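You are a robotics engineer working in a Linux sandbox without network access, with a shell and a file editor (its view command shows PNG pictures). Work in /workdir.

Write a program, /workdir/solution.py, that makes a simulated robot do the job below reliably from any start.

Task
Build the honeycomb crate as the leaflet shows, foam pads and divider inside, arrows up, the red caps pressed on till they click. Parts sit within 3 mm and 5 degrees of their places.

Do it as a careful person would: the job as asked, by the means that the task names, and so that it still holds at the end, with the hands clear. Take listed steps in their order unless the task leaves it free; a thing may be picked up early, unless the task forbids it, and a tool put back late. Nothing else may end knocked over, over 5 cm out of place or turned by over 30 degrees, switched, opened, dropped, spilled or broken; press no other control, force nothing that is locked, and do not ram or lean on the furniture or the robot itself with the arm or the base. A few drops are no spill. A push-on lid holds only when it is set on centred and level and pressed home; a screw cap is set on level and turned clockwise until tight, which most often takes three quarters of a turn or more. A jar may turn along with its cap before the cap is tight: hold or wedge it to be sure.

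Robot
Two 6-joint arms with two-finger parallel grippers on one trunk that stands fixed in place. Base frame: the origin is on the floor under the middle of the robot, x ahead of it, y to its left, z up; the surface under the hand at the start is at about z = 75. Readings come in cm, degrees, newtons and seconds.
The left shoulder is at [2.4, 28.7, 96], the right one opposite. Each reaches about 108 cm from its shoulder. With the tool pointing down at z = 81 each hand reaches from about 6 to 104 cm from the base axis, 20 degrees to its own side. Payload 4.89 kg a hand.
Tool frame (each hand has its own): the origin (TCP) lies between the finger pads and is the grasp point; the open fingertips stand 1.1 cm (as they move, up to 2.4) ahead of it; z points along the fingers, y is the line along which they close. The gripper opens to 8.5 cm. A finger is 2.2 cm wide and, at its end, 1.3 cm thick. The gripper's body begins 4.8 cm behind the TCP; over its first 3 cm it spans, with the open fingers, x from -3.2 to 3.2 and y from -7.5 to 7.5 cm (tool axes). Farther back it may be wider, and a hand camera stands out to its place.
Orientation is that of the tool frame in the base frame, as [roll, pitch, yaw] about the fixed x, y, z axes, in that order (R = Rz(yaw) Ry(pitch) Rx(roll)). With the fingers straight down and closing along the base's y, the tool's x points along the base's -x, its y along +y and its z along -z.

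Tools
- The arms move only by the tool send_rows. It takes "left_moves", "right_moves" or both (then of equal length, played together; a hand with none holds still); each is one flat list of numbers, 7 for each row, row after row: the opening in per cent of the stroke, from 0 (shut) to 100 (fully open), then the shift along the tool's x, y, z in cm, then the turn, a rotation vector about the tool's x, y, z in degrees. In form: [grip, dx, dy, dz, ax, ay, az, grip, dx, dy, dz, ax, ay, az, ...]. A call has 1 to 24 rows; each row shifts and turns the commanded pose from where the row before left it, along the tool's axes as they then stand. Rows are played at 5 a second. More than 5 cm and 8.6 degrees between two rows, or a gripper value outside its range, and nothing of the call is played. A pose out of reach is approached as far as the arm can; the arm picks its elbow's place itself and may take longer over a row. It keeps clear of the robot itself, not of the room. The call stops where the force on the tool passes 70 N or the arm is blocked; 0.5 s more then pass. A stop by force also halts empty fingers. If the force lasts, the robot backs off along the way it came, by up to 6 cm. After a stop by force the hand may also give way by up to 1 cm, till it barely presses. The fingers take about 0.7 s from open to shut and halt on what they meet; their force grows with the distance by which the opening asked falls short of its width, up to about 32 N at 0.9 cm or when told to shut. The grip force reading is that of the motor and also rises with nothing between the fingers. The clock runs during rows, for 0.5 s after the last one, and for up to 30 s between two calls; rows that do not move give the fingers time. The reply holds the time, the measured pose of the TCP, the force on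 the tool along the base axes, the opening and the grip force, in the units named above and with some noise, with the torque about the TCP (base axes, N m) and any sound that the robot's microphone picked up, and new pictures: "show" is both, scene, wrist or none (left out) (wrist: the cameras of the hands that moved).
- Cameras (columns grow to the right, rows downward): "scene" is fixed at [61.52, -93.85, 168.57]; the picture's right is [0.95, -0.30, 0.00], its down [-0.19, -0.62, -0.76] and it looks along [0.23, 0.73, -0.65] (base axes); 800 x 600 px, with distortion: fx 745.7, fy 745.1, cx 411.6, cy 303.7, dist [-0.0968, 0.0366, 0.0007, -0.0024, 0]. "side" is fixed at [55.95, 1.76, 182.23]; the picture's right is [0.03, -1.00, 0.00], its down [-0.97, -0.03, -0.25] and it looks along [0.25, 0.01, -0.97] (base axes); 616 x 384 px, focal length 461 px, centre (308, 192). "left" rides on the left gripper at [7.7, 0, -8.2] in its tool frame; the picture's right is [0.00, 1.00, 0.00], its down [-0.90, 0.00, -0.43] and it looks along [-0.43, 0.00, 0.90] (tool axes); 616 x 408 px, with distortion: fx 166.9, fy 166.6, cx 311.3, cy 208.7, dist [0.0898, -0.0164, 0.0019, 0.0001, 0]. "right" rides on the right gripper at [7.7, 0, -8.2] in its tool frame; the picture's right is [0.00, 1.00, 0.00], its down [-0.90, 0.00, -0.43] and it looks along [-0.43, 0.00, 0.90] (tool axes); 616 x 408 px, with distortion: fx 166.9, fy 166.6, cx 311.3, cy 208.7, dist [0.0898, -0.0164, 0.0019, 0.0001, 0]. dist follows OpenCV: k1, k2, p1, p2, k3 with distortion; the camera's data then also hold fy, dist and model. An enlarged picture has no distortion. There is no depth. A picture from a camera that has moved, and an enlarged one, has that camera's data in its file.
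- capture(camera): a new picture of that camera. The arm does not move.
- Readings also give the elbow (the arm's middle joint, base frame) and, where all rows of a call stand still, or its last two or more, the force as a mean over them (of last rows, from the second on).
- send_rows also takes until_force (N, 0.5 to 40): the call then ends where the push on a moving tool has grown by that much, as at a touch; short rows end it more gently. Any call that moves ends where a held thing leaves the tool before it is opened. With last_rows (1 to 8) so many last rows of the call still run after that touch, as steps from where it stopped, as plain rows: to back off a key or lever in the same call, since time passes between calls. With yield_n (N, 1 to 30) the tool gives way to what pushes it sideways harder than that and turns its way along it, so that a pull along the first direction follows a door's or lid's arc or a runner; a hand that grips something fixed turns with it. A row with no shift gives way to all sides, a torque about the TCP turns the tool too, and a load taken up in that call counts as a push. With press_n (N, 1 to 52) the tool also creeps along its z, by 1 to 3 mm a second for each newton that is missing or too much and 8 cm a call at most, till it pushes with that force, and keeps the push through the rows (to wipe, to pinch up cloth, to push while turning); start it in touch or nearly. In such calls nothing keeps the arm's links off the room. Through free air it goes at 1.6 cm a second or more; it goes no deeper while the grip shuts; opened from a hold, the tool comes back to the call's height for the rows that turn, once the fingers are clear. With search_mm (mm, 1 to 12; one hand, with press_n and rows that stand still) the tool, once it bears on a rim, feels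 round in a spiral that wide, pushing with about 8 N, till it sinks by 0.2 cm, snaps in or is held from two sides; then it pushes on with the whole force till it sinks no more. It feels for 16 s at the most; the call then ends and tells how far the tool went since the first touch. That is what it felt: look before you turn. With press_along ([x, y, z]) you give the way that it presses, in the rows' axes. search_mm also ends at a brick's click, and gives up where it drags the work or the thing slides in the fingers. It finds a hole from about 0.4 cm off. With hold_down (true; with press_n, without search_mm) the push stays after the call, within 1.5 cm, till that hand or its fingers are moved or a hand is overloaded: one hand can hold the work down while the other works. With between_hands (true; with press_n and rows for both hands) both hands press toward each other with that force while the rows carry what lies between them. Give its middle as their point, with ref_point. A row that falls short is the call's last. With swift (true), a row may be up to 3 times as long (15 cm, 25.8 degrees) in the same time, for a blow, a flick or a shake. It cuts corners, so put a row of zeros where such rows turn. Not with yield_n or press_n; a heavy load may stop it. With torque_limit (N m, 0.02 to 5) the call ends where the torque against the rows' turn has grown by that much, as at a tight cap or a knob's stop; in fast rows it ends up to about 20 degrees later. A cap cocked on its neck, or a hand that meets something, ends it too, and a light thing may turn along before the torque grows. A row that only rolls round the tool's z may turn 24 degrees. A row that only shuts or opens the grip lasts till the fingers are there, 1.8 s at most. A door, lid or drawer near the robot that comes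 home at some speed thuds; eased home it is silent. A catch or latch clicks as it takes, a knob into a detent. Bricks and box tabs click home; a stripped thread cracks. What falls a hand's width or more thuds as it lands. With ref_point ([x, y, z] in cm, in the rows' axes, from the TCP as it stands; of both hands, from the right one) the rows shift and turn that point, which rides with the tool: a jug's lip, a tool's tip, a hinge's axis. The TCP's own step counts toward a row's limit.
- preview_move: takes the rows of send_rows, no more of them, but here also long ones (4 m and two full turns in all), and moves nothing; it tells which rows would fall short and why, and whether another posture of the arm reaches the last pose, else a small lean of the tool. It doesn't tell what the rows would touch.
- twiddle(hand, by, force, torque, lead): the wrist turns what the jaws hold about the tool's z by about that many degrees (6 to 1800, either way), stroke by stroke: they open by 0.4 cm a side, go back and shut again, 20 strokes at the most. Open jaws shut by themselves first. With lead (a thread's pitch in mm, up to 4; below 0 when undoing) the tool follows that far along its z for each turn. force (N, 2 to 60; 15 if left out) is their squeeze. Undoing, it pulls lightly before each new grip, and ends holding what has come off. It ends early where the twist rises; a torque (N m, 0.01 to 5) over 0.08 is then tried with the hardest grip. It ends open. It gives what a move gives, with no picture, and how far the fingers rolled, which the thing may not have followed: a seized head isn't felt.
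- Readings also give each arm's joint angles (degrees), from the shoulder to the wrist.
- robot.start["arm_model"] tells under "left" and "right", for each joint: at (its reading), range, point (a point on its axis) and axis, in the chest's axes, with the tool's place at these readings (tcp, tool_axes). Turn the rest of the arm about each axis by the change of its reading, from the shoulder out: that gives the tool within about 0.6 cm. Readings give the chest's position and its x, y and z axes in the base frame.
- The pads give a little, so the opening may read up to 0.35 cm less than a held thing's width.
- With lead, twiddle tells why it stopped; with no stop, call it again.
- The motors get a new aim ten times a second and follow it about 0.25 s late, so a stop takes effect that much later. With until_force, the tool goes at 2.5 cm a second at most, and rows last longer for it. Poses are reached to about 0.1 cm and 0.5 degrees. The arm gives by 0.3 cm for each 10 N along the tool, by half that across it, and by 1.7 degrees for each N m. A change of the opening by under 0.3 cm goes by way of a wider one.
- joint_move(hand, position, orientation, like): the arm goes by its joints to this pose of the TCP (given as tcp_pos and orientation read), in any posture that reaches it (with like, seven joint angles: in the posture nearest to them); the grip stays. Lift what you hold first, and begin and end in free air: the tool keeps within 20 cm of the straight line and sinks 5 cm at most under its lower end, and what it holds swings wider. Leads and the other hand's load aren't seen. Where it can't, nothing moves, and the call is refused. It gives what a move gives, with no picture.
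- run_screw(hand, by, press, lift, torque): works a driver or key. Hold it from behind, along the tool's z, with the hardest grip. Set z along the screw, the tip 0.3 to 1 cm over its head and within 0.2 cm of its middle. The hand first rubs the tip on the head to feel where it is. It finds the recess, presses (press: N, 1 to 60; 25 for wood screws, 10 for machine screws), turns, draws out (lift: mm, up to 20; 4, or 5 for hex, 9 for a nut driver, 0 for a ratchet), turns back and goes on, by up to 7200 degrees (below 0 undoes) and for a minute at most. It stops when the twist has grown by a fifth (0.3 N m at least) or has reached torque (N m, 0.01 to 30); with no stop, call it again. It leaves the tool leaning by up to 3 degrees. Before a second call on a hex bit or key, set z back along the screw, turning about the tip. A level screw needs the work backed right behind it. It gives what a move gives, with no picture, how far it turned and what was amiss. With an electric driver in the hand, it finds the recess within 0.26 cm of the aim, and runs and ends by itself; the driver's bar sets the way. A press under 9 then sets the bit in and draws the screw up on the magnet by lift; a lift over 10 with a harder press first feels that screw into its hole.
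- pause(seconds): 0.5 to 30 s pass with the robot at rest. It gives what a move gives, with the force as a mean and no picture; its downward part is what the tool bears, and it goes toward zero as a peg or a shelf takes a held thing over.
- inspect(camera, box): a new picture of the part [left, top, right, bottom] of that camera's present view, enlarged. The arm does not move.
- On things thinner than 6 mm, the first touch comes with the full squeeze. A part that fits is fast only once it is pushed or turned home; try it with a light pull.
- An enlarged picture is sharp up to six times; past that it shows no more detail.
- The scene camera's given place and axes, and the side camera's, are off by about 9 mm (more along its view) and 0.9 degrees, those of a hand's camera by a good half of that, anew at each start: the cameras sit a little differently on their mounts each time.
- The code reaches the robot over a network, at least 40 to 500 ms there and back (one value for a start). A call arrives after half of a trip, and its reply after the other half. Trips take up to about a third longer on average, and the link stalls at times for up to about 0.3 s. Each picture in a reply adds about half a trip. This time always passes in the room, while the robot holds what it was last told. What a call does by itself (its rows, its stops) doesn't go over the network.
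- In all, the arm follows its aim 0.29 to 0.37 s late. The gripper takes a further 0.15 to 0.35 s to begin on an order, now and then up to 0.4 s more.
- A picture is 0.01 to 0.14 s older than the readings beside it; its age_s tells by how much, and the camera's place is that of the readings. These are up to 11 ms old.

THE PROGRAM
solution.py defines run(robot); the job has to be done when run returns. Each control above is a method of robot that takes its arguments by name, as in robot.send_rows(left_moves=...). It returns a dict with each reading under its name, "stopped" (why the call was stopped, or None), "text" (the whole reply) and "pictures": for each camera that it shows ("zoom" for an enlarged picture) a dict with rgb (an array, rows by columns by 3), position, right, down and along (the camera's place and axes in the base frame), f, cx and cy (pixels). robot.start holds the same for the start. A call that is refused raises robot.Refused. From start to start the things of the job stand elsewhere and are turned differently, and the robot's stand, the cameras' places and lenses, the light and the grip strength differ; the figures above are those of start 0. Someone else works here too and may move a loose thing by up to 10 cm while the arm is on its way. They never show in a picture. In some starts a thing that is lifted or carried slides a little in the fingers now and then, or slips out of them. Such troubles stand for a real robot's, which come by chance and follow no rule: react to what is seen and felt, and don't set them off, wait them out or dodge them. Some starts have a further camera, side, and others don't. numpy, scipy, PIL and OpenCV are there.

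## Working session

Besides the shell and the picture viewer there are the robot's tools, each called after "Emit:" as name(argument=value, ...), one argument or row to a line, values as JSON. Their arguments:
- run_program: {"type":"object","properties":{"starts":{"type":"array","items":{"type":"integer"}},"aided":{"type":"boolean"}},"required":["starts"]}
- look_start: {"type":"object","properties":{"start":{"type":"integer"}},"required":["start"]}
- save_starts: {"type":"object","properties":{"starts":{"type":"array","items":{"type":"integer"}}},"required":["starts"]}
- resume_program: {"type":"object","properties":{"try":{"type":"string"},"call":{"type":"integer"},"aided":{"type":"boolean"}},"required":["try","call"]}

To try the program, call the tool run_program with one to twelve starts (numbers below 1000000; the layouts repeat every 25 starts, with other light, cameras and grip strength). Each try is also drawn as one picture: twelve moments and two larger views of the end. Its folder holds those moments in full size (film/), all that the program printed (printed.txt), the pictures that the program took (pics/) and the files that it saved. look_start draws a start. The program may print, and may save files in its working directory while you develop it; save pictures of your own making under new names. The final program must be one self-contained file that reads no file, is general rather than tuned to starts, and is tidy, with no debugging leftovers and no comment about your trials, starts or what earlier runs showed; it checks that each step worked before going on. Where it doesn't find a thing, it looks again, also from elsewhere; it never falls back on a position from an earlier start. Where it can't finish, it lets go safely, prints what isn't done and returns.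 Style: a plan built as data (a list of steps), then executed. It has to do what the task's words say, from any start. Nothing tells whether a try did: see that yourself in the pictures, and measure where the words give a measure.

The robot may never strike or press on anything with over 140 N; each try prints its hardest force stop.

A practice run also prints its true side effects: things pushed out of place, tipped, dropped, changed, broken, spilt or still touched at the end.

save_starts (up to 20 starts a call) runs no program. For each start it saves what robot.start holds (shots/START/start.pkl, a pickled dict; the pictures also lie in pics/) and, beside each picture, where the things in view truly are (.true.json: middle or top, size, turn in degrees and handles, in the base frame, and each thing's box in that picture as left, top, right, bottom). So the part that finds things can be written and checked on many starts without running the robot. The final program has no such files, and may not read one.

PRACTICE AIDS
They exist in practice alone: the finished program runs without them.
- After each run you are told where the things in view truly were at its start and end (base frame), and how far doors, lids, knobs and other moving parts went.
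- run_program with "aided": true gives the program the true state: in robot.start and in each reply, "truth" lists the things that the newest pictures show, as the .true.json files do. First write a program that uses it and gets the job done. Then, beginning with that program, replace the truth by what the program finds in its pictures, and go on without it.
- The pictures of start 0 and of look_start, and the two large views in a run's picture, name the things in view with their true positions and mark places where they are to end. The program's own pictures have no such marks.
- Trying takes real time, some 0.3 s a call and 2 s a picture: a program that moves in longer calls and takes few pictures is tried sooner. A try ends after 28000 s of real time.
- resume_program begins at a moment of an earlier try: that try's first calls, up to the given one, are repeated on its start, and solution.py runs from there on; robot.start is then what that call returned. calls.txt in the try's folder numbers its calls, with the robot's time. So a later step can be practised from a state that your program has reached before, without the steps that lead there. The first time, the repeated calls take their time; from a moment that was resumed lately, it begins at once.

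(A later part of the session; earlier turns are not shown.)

View /tmp/m2.png

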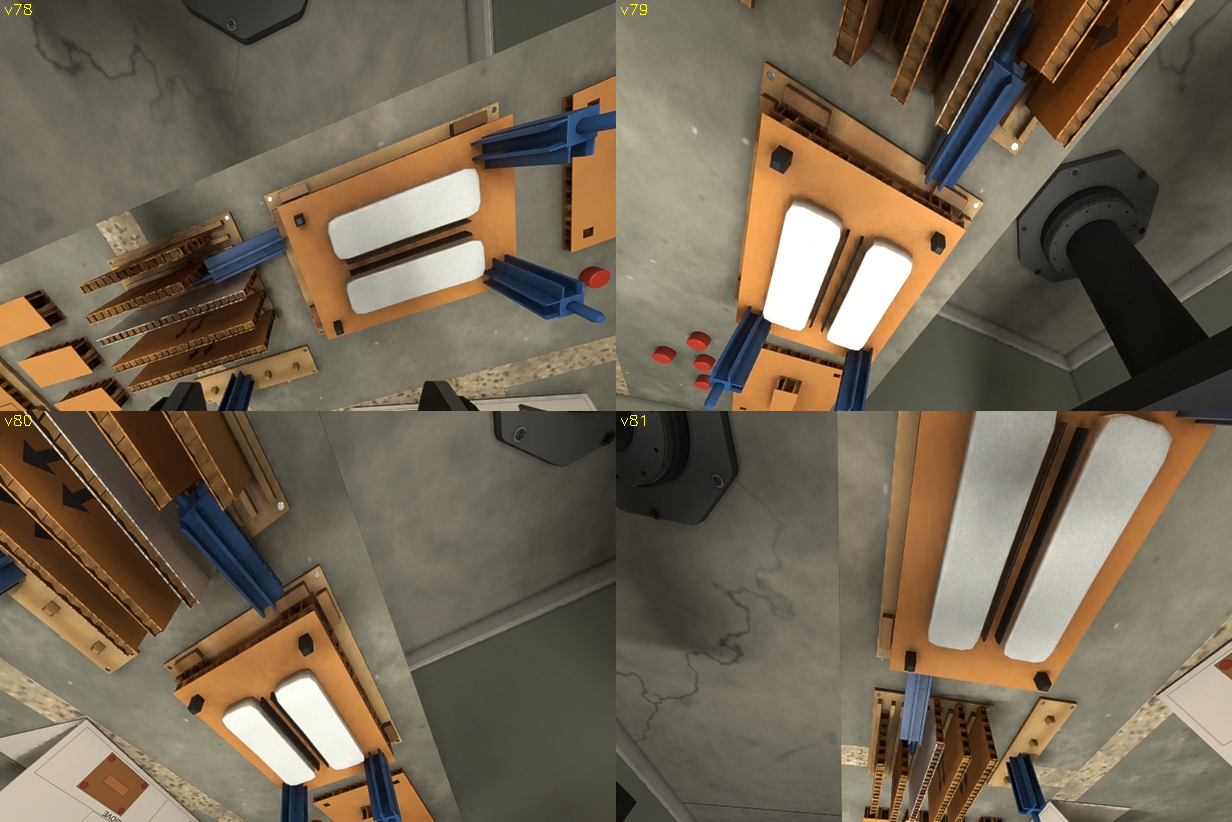

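```bash
cd /workdir; wc -l src/*.py; cat dev/build.sh; ls runs | tail -5; cat src/a_geometry.py src/b_parts.py
```

```text
   178 src/a_geometry.py
   242 src/b_parts.py
   405 src/c_vision.py
   205 src/d_hands.py
   124 src/e_grips.py
   483 src/f_cell.py
   207 src/g_choice.py
   330 src/h_handler.py
   331 src/i_builder.py
    47 src/j_plan.py
  2552 total
#!/bin/bash
cd /workdir
if [ "$1" = final ]; then cat src/[a-z]_*.py > solution.py; else cat src/[a-z]_*.py dev/wrap.py > solution.py; fi
python3 -c "import ast;ast.parse(open('solution.py').read())" && wc -l solution.py
035_start79
036_start0
037_start0
038_start0
039_start0
"""Builds the honeycomb crate: pads, posts, divider, walls, lid and caps, in the leaflet's order.

The parts are found by fitting their drawn shapes to the pictures of the hand cameras, which are
first calibrated on the crate's base. Lengths are in cm, angles in degrees, forces in N.
"""
import itertools
import math
import os
from contextlib import suppress
from dataclasses import dataclass, field, replace
from functools import cached_property, partial

os.environ.setdefault('OPENBLAS_NUM_THREADS', '1')

import cv2
import numpy as np
from scipy.ndimage import gaussian_filter1d
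from scipy.optimize import least_squares
from scipy.spatial import ConvexHull
from scipy.spatial.transform import Rotation

RANDOM = np.random.default_rng(0)
UP = np.array([0.0, 0.0, 1.0])
SIGNS = list(itertools.product((1, -1), repeat=2))


class Trouble(Exception):
    """Something did not go as planned: the message says what, and the weight how gravely."""

    def __init__(self, message, weight=1):
        super().__init__(message)
        self.weight = weight


# ---------------------------------------------------------------- frames and boxes

def twist(steps):
    """Frames from rows of a shift and a rotation vector."""
    steps = np.asarray(steps, float)
    out = np.tile(np.eye(4), steps.shape[:-1] + (1, 1))
    out[..., :3, 3] = steps[..., :3]
    turns = Rotation.from_rotvec(steps[..., 3:].reshape(-1, 3), degrees=True)
    out[..., :3, :3] = turns.as_matrix().reshape(out[..., :3, :3].shape)
    return out


def shift(x=0.0, y=0.0, z=0.0):
    return twist([x, y, z, 0, 0, 0])


def turn(x=0.0, y=0.0, z=0.0):
    return twist([0, 0, 0, x, y, z])


def inv(frames):
    return np.linalg.inv(frames)


def apply(frame, points):
    return np.asarray(points, float) @ frame[:3, :3].T + frame[:3, 3]


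def rotation_vector(frame):
    return Rotation.from_matrix(frame[:3, :3]).as_rotvec(degrees=True)


def difference(a, b):
    """How far, and by what angle, two frames differ."""
    return np.linalg.norm(a[:3, 3] - b[:3, 3]), np.linalg.norm(rotation_vector(inv(a) @ b))


def between(a, b, step, angle):
    """Evenly spaced frames after a, up to and including b."""
    length, swing = difference(a, b)
    count = max(1, math.ceil(max(length / step, swing / angle)))
    share = np.arange(1, count + 1)[:, None] / count
    out = a @ twist(share * np.r_[0, 0, 0, rotation_vector(inv(a) @ b)])
    out[:, :3, 3] = a[:3, 3] + share * (b[:3, 3] - a[:3, 3])
    return out


def midway(a, b):
    out = a @ turn(*rotation_vector(inv(a) @ b) / 2)
    out[:3, 3] = (a[:3, 3] + b[:3, 3]) / 2
    return out


def lifted(heights):
    return twist(np.outer(heights, (0, 0, 1, 0, 0, 0)))


def spun(count):
    """So many even turns about z."""
    return twist(np.outer(np.arange(count) * 360 / count, (0, 0, 0, 0, 0, 1)))


def unit(vectors):
    return vectors / np.maximum(np.linalg.norm(vectors, axis=-1, keepdims=True), 1e-9)


def framed(points, directions):
    """Frames at the points, with their x along the directions."""
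    aside = unit(np.cross(directions, (0.31, 0.47, 0.83)))
    frames = np.tile(np.eye(4), (len(points), 1, 1))
    frames[:, :3] = np.stack([directions, aside, np.cross(directions, aside), points], 2)
    return frames


def tilt_of(frame):
    return math.degrees(math.acos(np.clip(frame[2, 2], -1, 1)))


def heading(vector):
    return math.degrees(math.atan2(vector[1], vector[0]))


def leaning(azimuth, tilt):
    """The tool pointing down and leaning toward azimuth, with its camera on the low side."""
    return turn(z=azimuth) @ turn(y=180 - tilt)


@dataclass
class Boxes:
    """Oriented boxes: their frames and half sizes."""
    frames: np.ndarray
    half: np.ndarray

    @staticmethod
    def spanning(*spans):
        """Boxes along the axes, each given as x0, x1, y0, y1, z0, z1."""
        spans = np.array(spans, float).reshape(-1, 3, 2)
        middles = np.c_[spans.mean(2), np.zeros((len(spans), 3))]
        return Boxes(twist(middles), np.abs(spans[..., 1] - spans[..., 0]) / 2)

    @staticmethod
    def join(groups):
        return Boxes(np.concatenate([group.frames for group in groups], -3),
                     np.concatenate([group.half for group in groups]))

    def at(self, poses):
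        return Boxes(poses[..., None, :, :] @ self.frames, self.half)

    def corners(self):
        signs = np.array(list(itertools.product((1, -1), repeat=3)))
        local = self.half[:, None] * signs
        return (local @ self.frames[:, :3, :3].swapaxes(1, 2) + self.frames[:, None, :3, 3])

    def gaps(self, other, far=5.0):
        """For each pose of these boxes, a lower bound of their distance from the others."""
        frames = self.frames.reshape(-1, len(self.half), 4, 4)
        extent = np.einsum('pbij,bj->pbi', np.abs(frames[..., :3, :3]), self.half)
        other_extent = np.einsum('bij,bj->bi', np.abs(other.frames[:, :3, :3]), other.half)
        apart = np.abs(frames[:, :, None, :3, 3] - other.frames[:, :3, 3])
        pose, i, j = np.nonzero((apart - extent[:, :, None] - other_extent).max(-1) < far)
        a, b = frames[pose, i], other.frames[j]
        axes_a, axes_b = a[:, :3, :3].swapaxes(1, 2), b[:, :3, :3].swapaxes(1, 2)
        crossed = np.cross(axes_a[:, :, None], axes_b[:, None]).reshape(-1, 9, 3)
        axes = np.concatenate([axes_a, axes_b, unit(crossed)], 1)
        gap = np.abs(axes @ (b[:, :3, 3:] - a[:, :3, 3:]))
        gap -= np.abs(axes @ a[:, :3, :3]) @ self.half[i][..., None]
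        gap -= np.abs(axes @ b[:, :3, :3]) @ other.half[j][..., None]
        gap[np.linalg.norm(axes, axis=2) < 0.5] = -np.inf
        out = np.full(len(frames), far)
        np.minimum.at(out, pose, gap.max((1, 2), initial=-np.inf))
        return out

    def first_hits(self, eye, rays, grow=0.0):
        """In how many of its own lengths each ray from the eye meets a box."""
        nearest = np.full(len(rays), np.inf)
        for frame, half in zip(self.frames, self.half + grow):
            start = (eye - frame[:3, 3]) @ frame[:3, :3]
            along = frame[:3, :3].T @ rays.T + 1e-12
            one, two = (-half - start)[:, None] / along, (half - start)[:, None] / along
            enter, leave = np.minimum(one, two).max(0), np.maximum(one, two).min(0)
            nearest = np.where((0 < enter) & (enter < leave), np.minimum(nearest, enter), nearest)
        return nearest


# ---------------------------------------------------------------- the kit

DECK_HEIGHT = 5.3           # top of the base above the bench
HOLDER_HEIGHT = 0.8         # the rack's and the post holder's floor above the bench
PEG_X, PEG_Y = 10.5, 7.2    # the pegs, from the middle of the base
PEG_HEIGHT = 2.4
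RAIL_HEIGHT = 1.6           # of the base's rails
RACK_HEIGHT = 1.2           # of the rack's rails
WALL_HEIGHT = 9.95
PIN_TOP = 12.7
LID_THICKNESS = 1.5
PAD_OFFSET = 3.7


def block(x0, x1, y0, y1, z0, z1):
    return list(itertools.product((x0, x1), (y0, y1), (z0, z1)))


def barrel(*rings, sides=24):
    """A round body from rings of radius and height."""
    angles = np.arange(sides) * 2 * math.pi / sides
    return [(r * math.cos(a), r * math.sin(a), z) for r, z in rings for a in angles]


def outline(corners, normal):
    """The lines of a figure that is drawn on a face."""
    return [(a, b, normal) for a, b in zip(corners, corners[1:] + corners[:1])]


def square(x, y, half, z):
    return [(x + i * half, y + j * half, z) for i, j in ((1, 1), (-1, 1), (-1, -1), (1, -1))]


class Shape:
    """A kind of part: points on its edges and faces to see it by, and boxes to keep clear of."""

    def __init__(self, name, colour, bodies, solids, spacing, lines=(), turns=2):
        self.name, self.colour, self.turns = name, colour, turns
        self.solids, self.core = Boxes.spanning(*solids), Boxes.spanning(solids[0])
        self.foot = Boxes.spanning((*solids[0][:5], min(solids[0][5], 3)))
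        self.hulls = [ConvexHull(np.array(body, float)) for body in bodies]
        self.vertices = np.concatenate([hull.points for hull in self.hulls])
        low, high = self.vertices.min(0), self.vertices.max(0)
        self.middle, self.size = (low + high) / 2, high - low
        self.radius = np.linalg.norm(self.size) / 2
        edges = [edge for hull in self.hulls for edge in self.edges_of(hull)]
        edges += [(np.array(a), np.array(b), normal, normal, True) for a, b, normal in lines]
        samples = []
        for a, b, left, right, sharp in edges:
            count = max(1, round(np.linalg.norm(b - a) / spacing))
            samples += [np.r_[a + (b - a) * (i + 0.5) / count, unit(b - a), left, right, sharp]
                        for i in range(count)]
        samples = RANDOM.permutation(samples)
        self.points, self.along, self.left, self.right = np.split(samples[:, :12], 4, axis=1)
        self.sharp, self.drawn = samples[:, 12] > 0, (self.left == self.right).all(1)
        self.coats = [self.coat(colour, 56)]
        self.halo = None        # points around a bright part, where the pictures are darker
        self.marks = None       # dark and light points, and their normals, that tell up from down
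        self.proof = 0.78, 0.5  # the shares of edges and colour by which it is surely known

    @staticmethod
    def edges_of(hull):
        for face, neighbours in enumerate(hull.neighbors):
            for other in neighbours[neighbours > face]:
                left, right = hull.equations[[face, other], :3]
                if left @ right < 0.9999:
                    a, b = hull.points[np.intersect1d(*hull.simplices[[face, other]])]
                    yield a, b, left, right, left @ right < 0.4

    def coat(self, colour, count, weight=lambda at, normal: 1):
        """A colour, with points on the faces that have it, and their normals."""
        corners = np.concatenate([hull.points[hull.simplices] for hull in self.hulls])
        normals = np.concatenate([hull.equations[:, :3] for hull in self.hulls])
        sides = corners[:, 1:] - corners[:, :1]
        area = np.linalg.norm(np.cross(sides[:, 0], sides[:, 1]), axis=1)
        area *= weight(corners.mean(1), normals)
        faces = np.searchsorted(area.cumsum(), (np.arange(count) + 0.5) / count * area.sum())
        points = np.einsum('nk,nkj->nj', RANDOM.dirichlet((1, 1, 1), count), corners[faces])
        return colour, points, normals[faces]

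    def alike(self, pose):
        """The pose and those that look the same."""
        return pose @ spun(self.turns)

    def tipped(self, pose, *angles):
        """The pose turned about the part's middle."""
        return pose @ shift(*self.middle) @ turn(*angles) @ shift(*-self.middle)

    def upright(self, pose):
        return self.tipped(pose, 180) if pose[2, 2] < 0 else pose

    def lying(self, attitude):
        """The pose in which the part, so turned, stands on the floor with its middle over 0."""
        x, y, _ = apply(attitude, self.middle)
        return shift(-x, -y, -apply(attitude, self.vertices)[:, 2].min()) @ attitude

    def sits(self, pose, goal):
        """Whether the part is as low and as level at the pose as at the goal."""
        height = apply(pose, self.middle)[2] - apply(goal, self.middle)[2]
        return height < 0.35 and tilt_of(inv(goal) @ pose) < max(4, 25 / self.radius)

    def distances(self, poses, pose):
        """How far the part's corners are, at each of the poses, from where they are at one."""
        corners = np.c_[self.solids.corners()[0], np.ones(8)].T
        return np.min([np.linalg.norm((poses - same)[:, :3] @ corners, axis=1).max(1)
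                       for same in self.alike(pose)], axis=0)

    def laid_along(self, frames, count):
        """For each frame, so many random poses with one of the part's edges along its x."""
        edges = inv(framed(self.points, self.along)[~self.drawn]).astype(np.float32)
        rolls = twist(np.outer(np.arange(0, 360, 2), (0, 0, 0, 1, 0, 0)))
        rolls = np.r_[rolls, rolls @ turn(z=180)].astype(np.float32)
        frames = frames.astype(np.float32).repeat(count, 0)
        return frames @ RANDOM.choice(rolls, len(frames)) @ RANDOM.choice(edges, len(frames))

    def hides(self, eye, points):
        """Which of its own points the shape hides from an eye given in its own frame."""
        hidden = np.zeros(len(points), bool)
        for hull in self.hulls:
            normals, offsets = hull.equations[:, :3], hull.equations[:, 3] + 0.02
            rate = (points - eye) @ normals.T + 1e-12
            cross = -(normals @ eye + offsets) / rate
            enter = np.where(rate < 0, cross, 0).max(1)
            hidden |= enter < np.where(rate > 0, cross, 1).min(1).clip(max=1)
        return hidden


def make_base():
    pegs = [(x * PEG_X - 0.54, x * PEG_X + 0.54, y * PEG_Y - 0.54, y * PEG_Y + 0.54, 0, 2.0)
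            for x, y in SIGNS]
    rails = [(-7, 7, 0.57 * side, 0.86 * side, 0, RAIL_HEIGHT) for side in (1, -1)]
    bodies = [block(-12.5, 12.5, -9.2, 9.2, -0.02, 0)]
    bodies += [block(*rail[:5], 1.25) + block(-7, 7, 0.94 * rail[3], *rail[3:]) for rail in rails]
    bodies += [block(*peg) + square(x * PEG_X, y * PEG_Y, 0.32, PEG_HEIGHT)
               for peg, (x, y) in zip(pegs, SIGNS)]
    solids = [(-12.5, 12.5, -9.2, 9.2, -DECK_HEIGHT, 0), (-14, 14, -10.7, 10.7, -DECK_HEIGHT, -3)]
    solids += rails + [peg[:5] + (PEG_HEIGHT,) for peg in pegs]
    shape = Shape('base', 'card', bodies, solids, 0.6)
    shape.coats = [shape.coat('card', 32, lambda at, normal: (at[:, 2] < 0.1) * normal[:, 2] > 0)]
    return shape


def make_post():
    """Its channels open toward +x and +y."""
    core = (-1, 1, -1, 1, 0, WALL_HEIGHT)
    bodies = [block(*core), barrel((0.5, WALL_HEIGHT), (0.5, 12.2), (0.28, PIN_TOP), sides=16)]
    for side in (1, -1):
        section = [(0.6, 0), (0.85, 0), (0.85, WALL_HEIGHT), (0.78, WALL_HEIGHT), (0.6, 9.35)]
        flange = [(out, side * across, z) for out in (1, 2.1) for across, z in section]
        bodies += [flange, [(y, x, z) for x, y, z in flange]]
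    solids = [core, (-0.5, 0.5, -0.5, 0.5, WALL_HEIGHT, PIN_TOP),
              (1, 2.1, -0.85, 0.85, 0, WALL_HEIGHT), (-0.85, 0.85, 1, 2.1, 0, WALL_HEIGHT)]
    return Shape('post', 'blue', bodies, solids, 0.6, turns=1)


def make_board(name, colour, length, height, lines=()):
    span = (-length / 2, length / 2, -0.5, 0.5, 0, height)
    shape = Shape(name, 'card', [block(*span)], [span], 0.5, lines)
    shape.coats = [shape.coat(colour, 28, lambda at, normal: np.abs(normal[:, 1])),
                   shape.coat('card', 28, lambda at, normal: 1 - np.abs(normal[:, 1]))]
    shape.proof = 0.82, 0.5
    return shape


def make_wall(name, length):
    """A board with two arrows over a bar printed on both faces."""
    half = [(0.28, 3.7), (0.28, 6.35), (0.88, 6.35)]
    arrow = [*half, (0, 8.15), *[(-x, z) for x, z in half[::-1]]]
    figures = [[(x + aside, z) for x, z in arrow] for aside in (1.1, -1.1)]
    figures += [[(2.08, 2.8), (2.08, 3.33), (-2.08, 3.33), (-2.08, 2.8)]]
    lines = [line for figure in figures for side in (1, -1)
             for line in outline([(x, 0.5 * side, z) for x, z in figure], (0, side, 0))]
    shape = make_board(name, 'card', length, WALL_HEIGHT, lines)
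    ink = np.array([(x, y, z) for y in (0.5, -0.5) for x, z in
                    ((1.1, 7.45), (-1.1, 7.45), (0, 3.06), (1.85, 3.06), (-1.85, 3.06))])
    shape.marks = ink, ink * (1, 1, -1) + WALL_HEIGHT * UP, ink * (0, 2, 0)
    return shape


def make_lid():
    plate = (-12.5, 12.5, -9.2, 9.2, 0, LID_THICKNESS)
    handle = (-6, 6, -2, 2, LID_THICKNESS, 4.5)
    holes = [line for x, y in SIGNS
             for line in outline(square(x * PEG_X, y * PEG_Y, 0.62, LID_THICKNESS), UP)]
    return Shape('lid', 'card', [block(*plate), block(*handle)], [plate, handle], 0.6, holes)


def make_pad():
    plan = [(6.83, 2.4), (7.69, 2.12), (7.98, 1.25)]
    rings = [(0.1, 0.0), (0.0, 0.4), (0.0, 1.6), (0.09, 1.95)]
    body = [(i * (x - inset), j * (y - inset), z)
            for x, y in plan for inset, z in rings for i, j in SIGNS]
    shape = Shape('pad', 'pale', [body], [(-8, 8, -2.4, 2.4, 0, 2)], 0.4)
    shape.coats = [shape.coat('pale', 24, lambda at, normal: np.abs(normal[:, 2]))]
    shape.halo = np.array([(x, y, 1) for x in range(-7, 8, 2) for y in (3.8, -3.8)]
                          + [(x, y, 1) for x in (9.4, -9.4) for y in (-1.5, 0, 1.5)])
    shape.sharp[:], shape.proof = False, (0.62, 0.85)
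    return shape


def make_cap():
    body = barrel((1.39, 0), (1.39, 1.73), (1.2, 1.8))
    hole = outline(barrel((0.58, 0), sides=12), -UP)
    shape = Shape('cap', 'red', [body], [(-1.3, 1.3, -1.3, 1.3, 0, 1.8)], 0.25, hole, turns=24)
    shape.core = shape.foot = Boxes.spanning((-0.98, 0.98, -0.98, 0.98, 0, 1.8))
    ring = np.array(barrel((1, 0), sides=6))
    shape.marks = 0.25 * ring, ring, np.tile(-UP, (6, 1))
    return shape


BASE, POST, LID, PAD, CAP = make_base(), make_post(), make_lid(), make_pad(), make_cap()
DIVIDER = make_board('divider', 'pale', 19.6, 8.5)
LONG_WALL, SHORT_WALL = make_wall('long wall', 18.9), make_wall('short wall', 12.3)
BOARDS = (DIVIDER, LONG_WALL, SHORT_WALL)
STANDING = (POST, *BOARDS)  # these wait upright, in a holder and a rack


# ---------------------------------------------------------------- the robot's body

CAMERA = shift(7.7, 0, -8.2) @ turn(y=-25.47) @ turn(z=90)


def fingertip(opening):
    """How far the fingertips stand ahead of the TCP."""
    return math.sqrt(5.7 ** 2 - (opening / 2 - 0.6) ** 2) - 3.3


def gripper_boxes(opening):
    face, tip = opening / 2, fingertip(opening)
    swing = math.degrees(math.asin((face - 0.6) / 5.7))
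    finger = Boxes.join([
        Boxes.spanning((-1.1, 1.1, face, face + 0.72, tip - 3.75, tip),
                       (-0.9, 0.9, face, face + 1.3, tip - 3.75, tip - 0.9),
                       (-1.4, 1.4, face, face + 3.1, tip - 5.0, tip - 3.35),
                       (-1.4, 1.4, 4.3, 7.5, -9, -3.4)),
        Boxes.spanning((-1.8, 1.8, -0.5, 0.6, 0, 6)).at(shift(0, 1.32, -7.2) @ turn(x=-swing))])
    body = Boxes.spanning((-2, 2, -3.4, 3.4, -5.9, -4.8), (-3.2, 3.2, -4.3, 4.3, -8, -5.9),
                          (-3.7, 3.7, -3.7, 3.7, -29, -8), (-5.6, 0, -2, 2, -12.3, -8.1))
    housing = Boxes.spanning((-2.3, 2.3, -1.3, 1.3, -3.2, -0.2)).at(CAMERA)
    return Boxes.join([finger, finger.at(turn(z=180)), body, housing])
```

```bash
cd /workdir; cat src/d_hands.py src/e_grips.py
```

```text
# ---------------------------------------------------------------- the hands

WIDE = 8.5                  # the gripper's full opening
ROWS = 24                   # at most, in one call
NARROWEST = 22.0            # an enlarged picture takes in at least this much of the scene


@dataclass(eq=False)
class Thing:
    shape: Shape
    pose: np.ndarray        # where it is, or was last known to be
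    home: np.ndarray        # where it was at the start
    state: str = 'loose'    # loose, held, lost or built
    place: np.ndarray = None    # on the base, once it has been chosen for one
    pushes: int = 0         # how often it has been pressed or shoved since it was set down
    fast: bool = False      # it has clicked, or has been felt to be home

    @property
    def boxes(self):
        return self.shape.solids.at(self.pose)

    @property
    def middle(self):
        return apply(self.pose, self.shape.middle)


@dataclass
class Load:
    """A thing in the fingers, and its pose in the tool's frame."""
    thing: Thing
    hold: np.ndarray
    width: float            # between the fingers
    release: float          # their opening as they let go


class Link:
    """The line to the robot: keeps the last readings and what was heard."""

    def __init__(self, robot):
        self.robot, self.readings, self.clicks = robot, robot.start, 0

    def play(self, side, rows, **guards):
        moves = {f'{side}_moves': [float(value) for row in rows for value in row]}
        self.readings = self.robot.send_rows(**moves, **guards)
        sounds = [line for line in self.readings['text'].splitlines() if line.startswith('heard')]
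        self.clicks += any(word in line for line in sounds for word in ('snap', 'click'))
        return self.readings['stopped']


class Hand:
    """One arm: what it can reach, the room that it takes, and its moves."""

    def __init__(self, link, side):
        self.link, self.side, self.sign = link, side, 1 if side == 'left' else -1
        self.camera, self.lens, self.load = Camera(), link.readings['pictures'][side], None
        self.camera.adapt(self.lens['rgb'])
        self.aim, self.grip = self.pose, min(self.opening, WIDE)
        model = link.readings['arm_model'][side]
        points, axes = np.array(model['point']), unit(np.array(model['axis']))
        self.shoulder = points[0] + link.readings['chest position']
        self.upper_arm = np.linalg.norm(np.cross(points[3] - points[1], axes[1]))
        self.forearm = np.linalg.norm(np.cross(points[4] - points[3], axes[1]))
        self.offset = (points[5] - points[0]) @ axes[1]
        self.wrist = abs((points[6] - points[5]) @ axes[5])
        self.length = abs((model['tcp'] - points[5]) @ axes[6])

    @property
    def pose(self):
        pose = shift(*self.link.readings[f'{self.side}_tcp_pos'])
        angles = self.link.readings[f'{self.side}_orientation']
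        pose[:3, :3] = Rotation.from_euler('xyz', angles, degrees=True).as_matrix()
        return pose

    @property
    def opening(self):
        return self.link.readings[f'{self.side}_width']

    @property
    def force(self):
        return np.array(self.link.readings[f'{self.side}_ft_force'])

    def knuckles(self, poses):
        """The frames where the first two wrist axes cross: x along the second, y the first."""
        wrist = poses[:, :3, 3] - self.length * poses[:, :3, 2]
        x, y, _ = (wrist - self.shoulder).T
        bearing = np.arctan2(y, x) - np.arcsin(self.offset / np.maximum(np.hypot(x, y), 20))
        across = np.c_[-np.sin(bearing), np.cos(bearing), 0 * x]
        out = unit(np.cross(poses[:, :3, 2], across))
        frames = np.tile(np.eye(4), (len(poses), 1, 1))
        frames[:, :3] = np.stack([out, across, np.cross(out, across), wrist - self.wrist * out], 2)
        return frames

    def rolls(self, poses):
        out = self.knuckles(poses)[:, :3, 0]
        return np.degrees(np.arctan2((poses[:, :3, 1] * out).sum(1),
                                     -(poses[:, :3, 0] * out).sum(1)))

    def forearms(self, knuckles):
        """The frames at the forearm's end, with x toward the elbow, and how far the arm spans."""
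        across = knuckles[:, :3, 1]
        joint = knuckles[:, :3, 3] - self.offset * across
        span = np.linalg.norm(joint - self.shoulder, axis=1, keepdims=True)
        back = (self.shoulder - joint) / span
        cosine = ((span ** 2 + self.forearm ** 2 - self.upper_arm ** 2)
                  / (2 * span * self.forearm)).clip(-1, 1)
        to_elbow = cosine * back + np.sqrt(1 - cosine ** 2) * np.cross(across, back)
        frames = knuckles.copy()
        frames[:, :3] = np.stack([to_elbow, across, np.cross(to_elbow, across), joint], 2)
        return frames, span[:, 0]

    def slack(self, poses):
        """How much reach is left at each pose; negative where the arm cannot take it."""
        knuckles = self.knuckles(poses)
        forearms, span = self.forearms(knuckles)
        along, _, across = np.einsum('nij,ni->jn', forearms[:, :3, :3], knuckles[:, :3, 0])
        unfolded = np.abs(np.degrees(np.arctan2(across, along)) - 13.5)
        sideways = np.abs((poses[:, :3, 2] * knuckles[:, :3, 1]).sum(1))
        return np.min([self.upper_arm + self.forearm - 0.5 - span, span - 25,
                       0.3 * (unfolded - 16), 20 * (0.87 - sideways),
                       0.3 * (169 - np.abs(self.rolls(poses)))], axis=0)

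    def body(self, poses, opening):
        """The boxes of the gripper, the wrist, the forearm and the elbow at each pose."""
        knuckles = self.knuckles(poses)
        housings = Boxes.spanning((-6, 10, -4, 4, -4, 4), (-4, 4, 0, 19 * self.sign, -4, 4))
        forearm = Boxes.spanning((0, self.forearm + 5, -5, 5, -5, 5),
                                 (self.forearm - 7, self.forearm + 7, 0, -21 * self.sign, -7, 7))
        return Boxes.join([gripper_boxes(opening).at(poses), housings.at(knuckles),
                           forearm.at(self.forearms(knuckles)[0])])

    def boxes_at(self, pose, opening):
        body = self.body(pose[None], opening)
        return Boxes(body.frames[0], body.half)

    @property
    def boxes(self):
        return self.boxes_at(self.pose, self.opening)

    def burden(self, pose):
        """The boxes of the load, if there is one, with the tool at the pose."""
        return [self.load.thing.shape.solids.at(pose @ self.load.hold)] if self.load else []

    def play(self, poses, **guards):
        """Goes through the poses; tells whether it fell short. Notices a load that is lost."""
        grip = min(100, 100 * self.grip / WIDE)
        rows = [[grip, *change[:3, 3], *rotation_vector(change)]
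                for change in inv([self.aim, *poses[:-1]]) @ poses]
        stopped = self.link.play(self.side, rows, **guards)
        short = bool(stopped) or np.greater(difference(self.pose, poses[-1]), (1.2, 2.5)).any()
        self.aim = self.pose if short else poses[-1].copy()
        if self.load and (self.opening < 0.6 * self.load.width or 'left the' in (stopped or '')):
            thing = self.load.thing
            thing.state, thing.pose, self.load = 'lost', self.pose @ self.load.hold, None
            raise Trouble(f'the {thing.shape.name} slipped out of the fingers')
        return short

    def move(self, *waypoints, step=3.0, **guards):
        """Goes straight from waypoint to waypoint; tells whether the move was cut short."""
        self.aim[:3, 3] = self.pose[:3, 3]
        poses = [self.aim]
        for waypoint in waypoints:
            poses += [*between(poses[-1], waypoint, step, 7.0), waypoint]
        poses = poses[1:-1] if guards else poses[1:] + poses[-1:]
        return any(self.play(poses[first:first + ROWS], **guards)
                   for first in range(0, len(poses), ROWS))

    def feel(self, *waypoints, force=6):
        """A slow move that ends at a touch; tells whether it did."""
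        return self.move(*waypoints, step=0.5, until_force=force)

    def settle(self, goal, point=(0, 0, 0)):
        """Creeps on till the given point of the tool is where the goal puts it."""
        for _ in range(5):
            error = apply(goal, point) - apply(self.pose, point)
            if (np.abs(error) < (0.07, 0.07, 0.12)).all():
                break
            nudged = goal.copy()
            nudged[:3, 3] = self.pose[:3, 3] + error
            if self.feel(nudged):
                break

    def set_grip(self, opening):
        self.grip = opening
        self.play([self.aim])

    def picture(self, points, body):
        """An enlarged view of the points, or of all that the camera sees if there are none."""
        size = np.array(self.lens['rgb'].shape[1::-1])
        low, high = np.zeros(2), size
        local = apply(inv(self.pose @ CAMERA @ twist(self.camera.error)), points)
        local = local[local[:, 2] > 1]
        if len(local):
            slopes = (local[:, :2] / local[:, 2:]).clip(-2, 2)
            squared = (slopes ** 2).sum(1, keepdims=True).clip(max=4)
            k1, k2 = self.lens['dist'][:2]
            pixels = slopes * (1 + k1 * squared + k2 * squared ** 2) * self.lens['f']
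            pixels += self.lens['cx'], self.lens['cy']
            least = size / size[0] * NARROWEST * self.lens['f'] / local[:, 2].mean()
            span = np.minimum(np.maximum(np.ptp(pixels, axis=0) + 12, least), size)
            low = ((pixels.min(0) + pixels.max(0) - span) / 2).clip(0, size - span)
            high = low + span
        reply = self.link.robot.inspect(camera=self.side, box=[int(v) for v in (*low, *high)])
        return View(reply['pictures']['zoom'], self.camera, self.pose, body)


# ---------------------------------------------------------------- ways to hold the parts

@dataclass
class Grips:
    """Ways to hold a kind of part across one of its widths."""
    width: float            # between the fingers
    opening: float          # of the fingers around it
    release: float          # of the fingers as they let go
    tools: np.ndarray       # the tool's poses in the part's frame
    costs: np.ndarray       # how poor each of them is
    approaches: np.ndarray  # the same poses before the fingers shut


def grips(shape, width, opening, sites, sides=(0, 180), tilts=range(-20, 61, 5), release=None):
    """Each site is a frame to close on, how far the fingertips pass it, and a cost."""
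    fan = twist([[0, 0, 0, 0, 180 - tilt, 0] for tilt in tilts])
    tools = np.concatenate([site @ turn(z=side) @ fan @ shift(z=depth - fingertip(width))
                            for site, depth, _ in sites for side in sides])
    costs = np.repeat([cost for _, _, cost in sites], len(sides) * len(fan))
    fits = gripper_boxes(opening).at(tools).gaps(shape.solids) > 0.1
    return Grips(width, opening, release or opening, tools[fits], costs[fits], tools[fits])


def pad_grips():
    sites = [(shift(x, 0, z) @ turn(x=roll), 0, 0.1 * abs(x) + 0.05 * abs(roll) + z)
             for x in (0, 2.5, -2.5, 5, -5) for z in (1.0, 1.2, 1.4)
             for roll in (0, 6, -6, 12, -12)]
    return [grips(PAD, 4.8, 6.6, sites, tilts=range(-25, 46, 5), release=5.5)]


def post_grips():
    """Across two of its flat sides, across the tips of its flanges, or by its pin."""
    square_on = [(turn(z=side) @ shift(0, 0.55, z), depth, 0.15 * (8.2 - z) + 1.8 - depth)
                 for side in (0, -90) for z in (8.2, 7.0, 5.5, 3.5, 1.6)
                 for depth in (1.8, 0.5, -0.2)]
    diagonal = [(turn(z=-45) @ shift(0, 0.88, z) @ turn(z=90), 0.6, 2.0) for z in (8.2, 6, 4, 1.6)]
    pin = [(shift(z=11.4), depth, 4.6 - depth) for depth in (0.9, 0.4)]
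    return [grips(POST, 3.1, 4.8, square_on, tilts=range(-180, 180, 5)),
            grips(POST, 4.15, 5.8, diagonal, tilts=range(-180, 180, 10)),
            grips(POST, 1.0, 2.6, pin, range(0, 360, 12), range(-130, 131, 10))]


def rim(shape):
    """Frames all around the edge of a board, with their z pointing out of it."""
    length, _, height = shape.size
    return [shift(z=height / 2) @ turn(y=angle) @ shift(along, 0, out / 2)
            for angle, side, out in ((90, height, length), (-90, height, length),
                                     (180, length, height), (0, length, height))
            for along in np.linspace(1.2 - side / 2, side / 2 - 1.2, round(side / 2))]


def board_grips(shape):
    """At the upper edge, or, for one that has fallen over, at any edge."""
    upper = [(shift(x, 0, shape.size[2] - depth), 0, 0.15 * abs(x) + 0.8 * (2.8 - depth))
             for x in (0, 1.2, -1.2, 2.4, -2.4, 3.6, -3.6, 5, -5)
             for depth in (2.8, 2.4, 2.0, 1.6, 1.2)]
    others = [(edge @ shift(z=-depth), 0, 2 + 0.8 * (2.4 - depth))
              for edge in rim(shape) for depth in (2.4, 1.3)]
    return [grips(shape, 1.0, 2.0, upper),
            grips(shape, 1.0, 2.4, others, tilts=range(-80, 81, 10), release=2.0)]


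def prying_grips(shape):
    """For a board that lies flat: a finger slants under its edge, and shutting tips it up."""
    opening, ways = 5.0, []
    for edge, side, under, slant, depth in itertools.product(
            rim(shape), (0, 180), (1, -1), (30, 45, 55), (1.7, 1.2)):
        facing = edge @ turn(z=side) @ turn(y=180)
        slanted = facing @ shift(y=0.5 * under) @ turn(x=-slant * under)
        ways.append((facing @ shift(z=depth - fingertip(1.0)),
                     7 - depth + 0.2 * np.linalg.norm(edge[:3, 3] - shape.middle),
                     slanted @ shift(0, (0.25 - opening / 2) * under, depth - fingertip(opening))))
    return Grips(1.0, opening, 2.0, *map(np.array, zip(*ways)))


def lid_grips():
    sites = [(shift(x, 0, z), 0, 0.25 * abs(x) + 0.5 * z)
             for x in (0, 2, -2, 4, -4) for z in (2.1, 2.6)]
    return [grips(LID, 4.0, 6.2, sites)]


def cap_grips():
    """From above, or, for one that has fallen over, from any side."""
    above = [(shift(z=1.0), depth, 2 * (0.7 - depth))
             for depth in (0.7, 0.55, 0.4, 0.25, 0.1, -0.05)]
    aslant = [(shift(z=z), depth, 2.5 - depth + abs(z - 0.9))
              for z in (0.6, 0.9, 1.25) for depth in (0.8, 0.4, 0.1)]
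    tilts = [sign * tilt for sign in (1, -1) for tilt in range(30, 180, 8)]
    return [grips(CAP, 2.8, 4.6, above, range(0, 360, 15), range(-10, 51, 5)),
            grips(CAP, 2.8, 4.6, aslant, range(0, 360, 30), tilts)]


GRIPS = {PAD: pad_grips(), POST: post_grips(), LID: lid_grips(), CAP: cap_grips(),
         **{shape: board_grips(shape) for shape in BOARDS}}
PRYING = {shape: prying_grips(shape) for shape in BOARDS}


def grips_for(thing):
    lying = thing.shape in BOARDS and abs(thing.pose[2, 1]) > 0.6
    return GRIPS[thing.shape] + ([PRYING[thing.shape]] if lying else [])


def raised(tools, heights):
    """The tool poses moved in the most upward way in which the fingers slide off a part."""
    closing, ahead = tools[..., :3, 1], tools[..., :3, 2]
    way = unit(UP - closing * closing[..., 2:] - ahead * np.abs(closing[..., 2:]))
    tools = tools.copy()
    tools[..., :3, 3] += way * np.asarray(heights)[..., None]
    return tools


def hovering(tool, thing):
    """The tool's pose raised till the fingertips are clear of the part."""
    tools = raised(np.tile(tool, (30, 1, 1)), np.arange(30) / 2)
    tips = Boxes.spanning((-1.1, 1.1, -1, 1, -2, 2.4)).at(tools)
    return tools[np.argmax(np.r_[tips.gaps(thing.boxes)[:-1] > 1.9, True])]


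def viewpoint(point, azimuth, tilt, distance, above=18):
    """The tool pose whose camera has the point that many degrees above its axis."""
    tool = leaning(azimuth, tilt)
    return shift(*(point - apply(tool @ CAMERA @ turn(x=above), (0, 0, distance)))) @ tool
```

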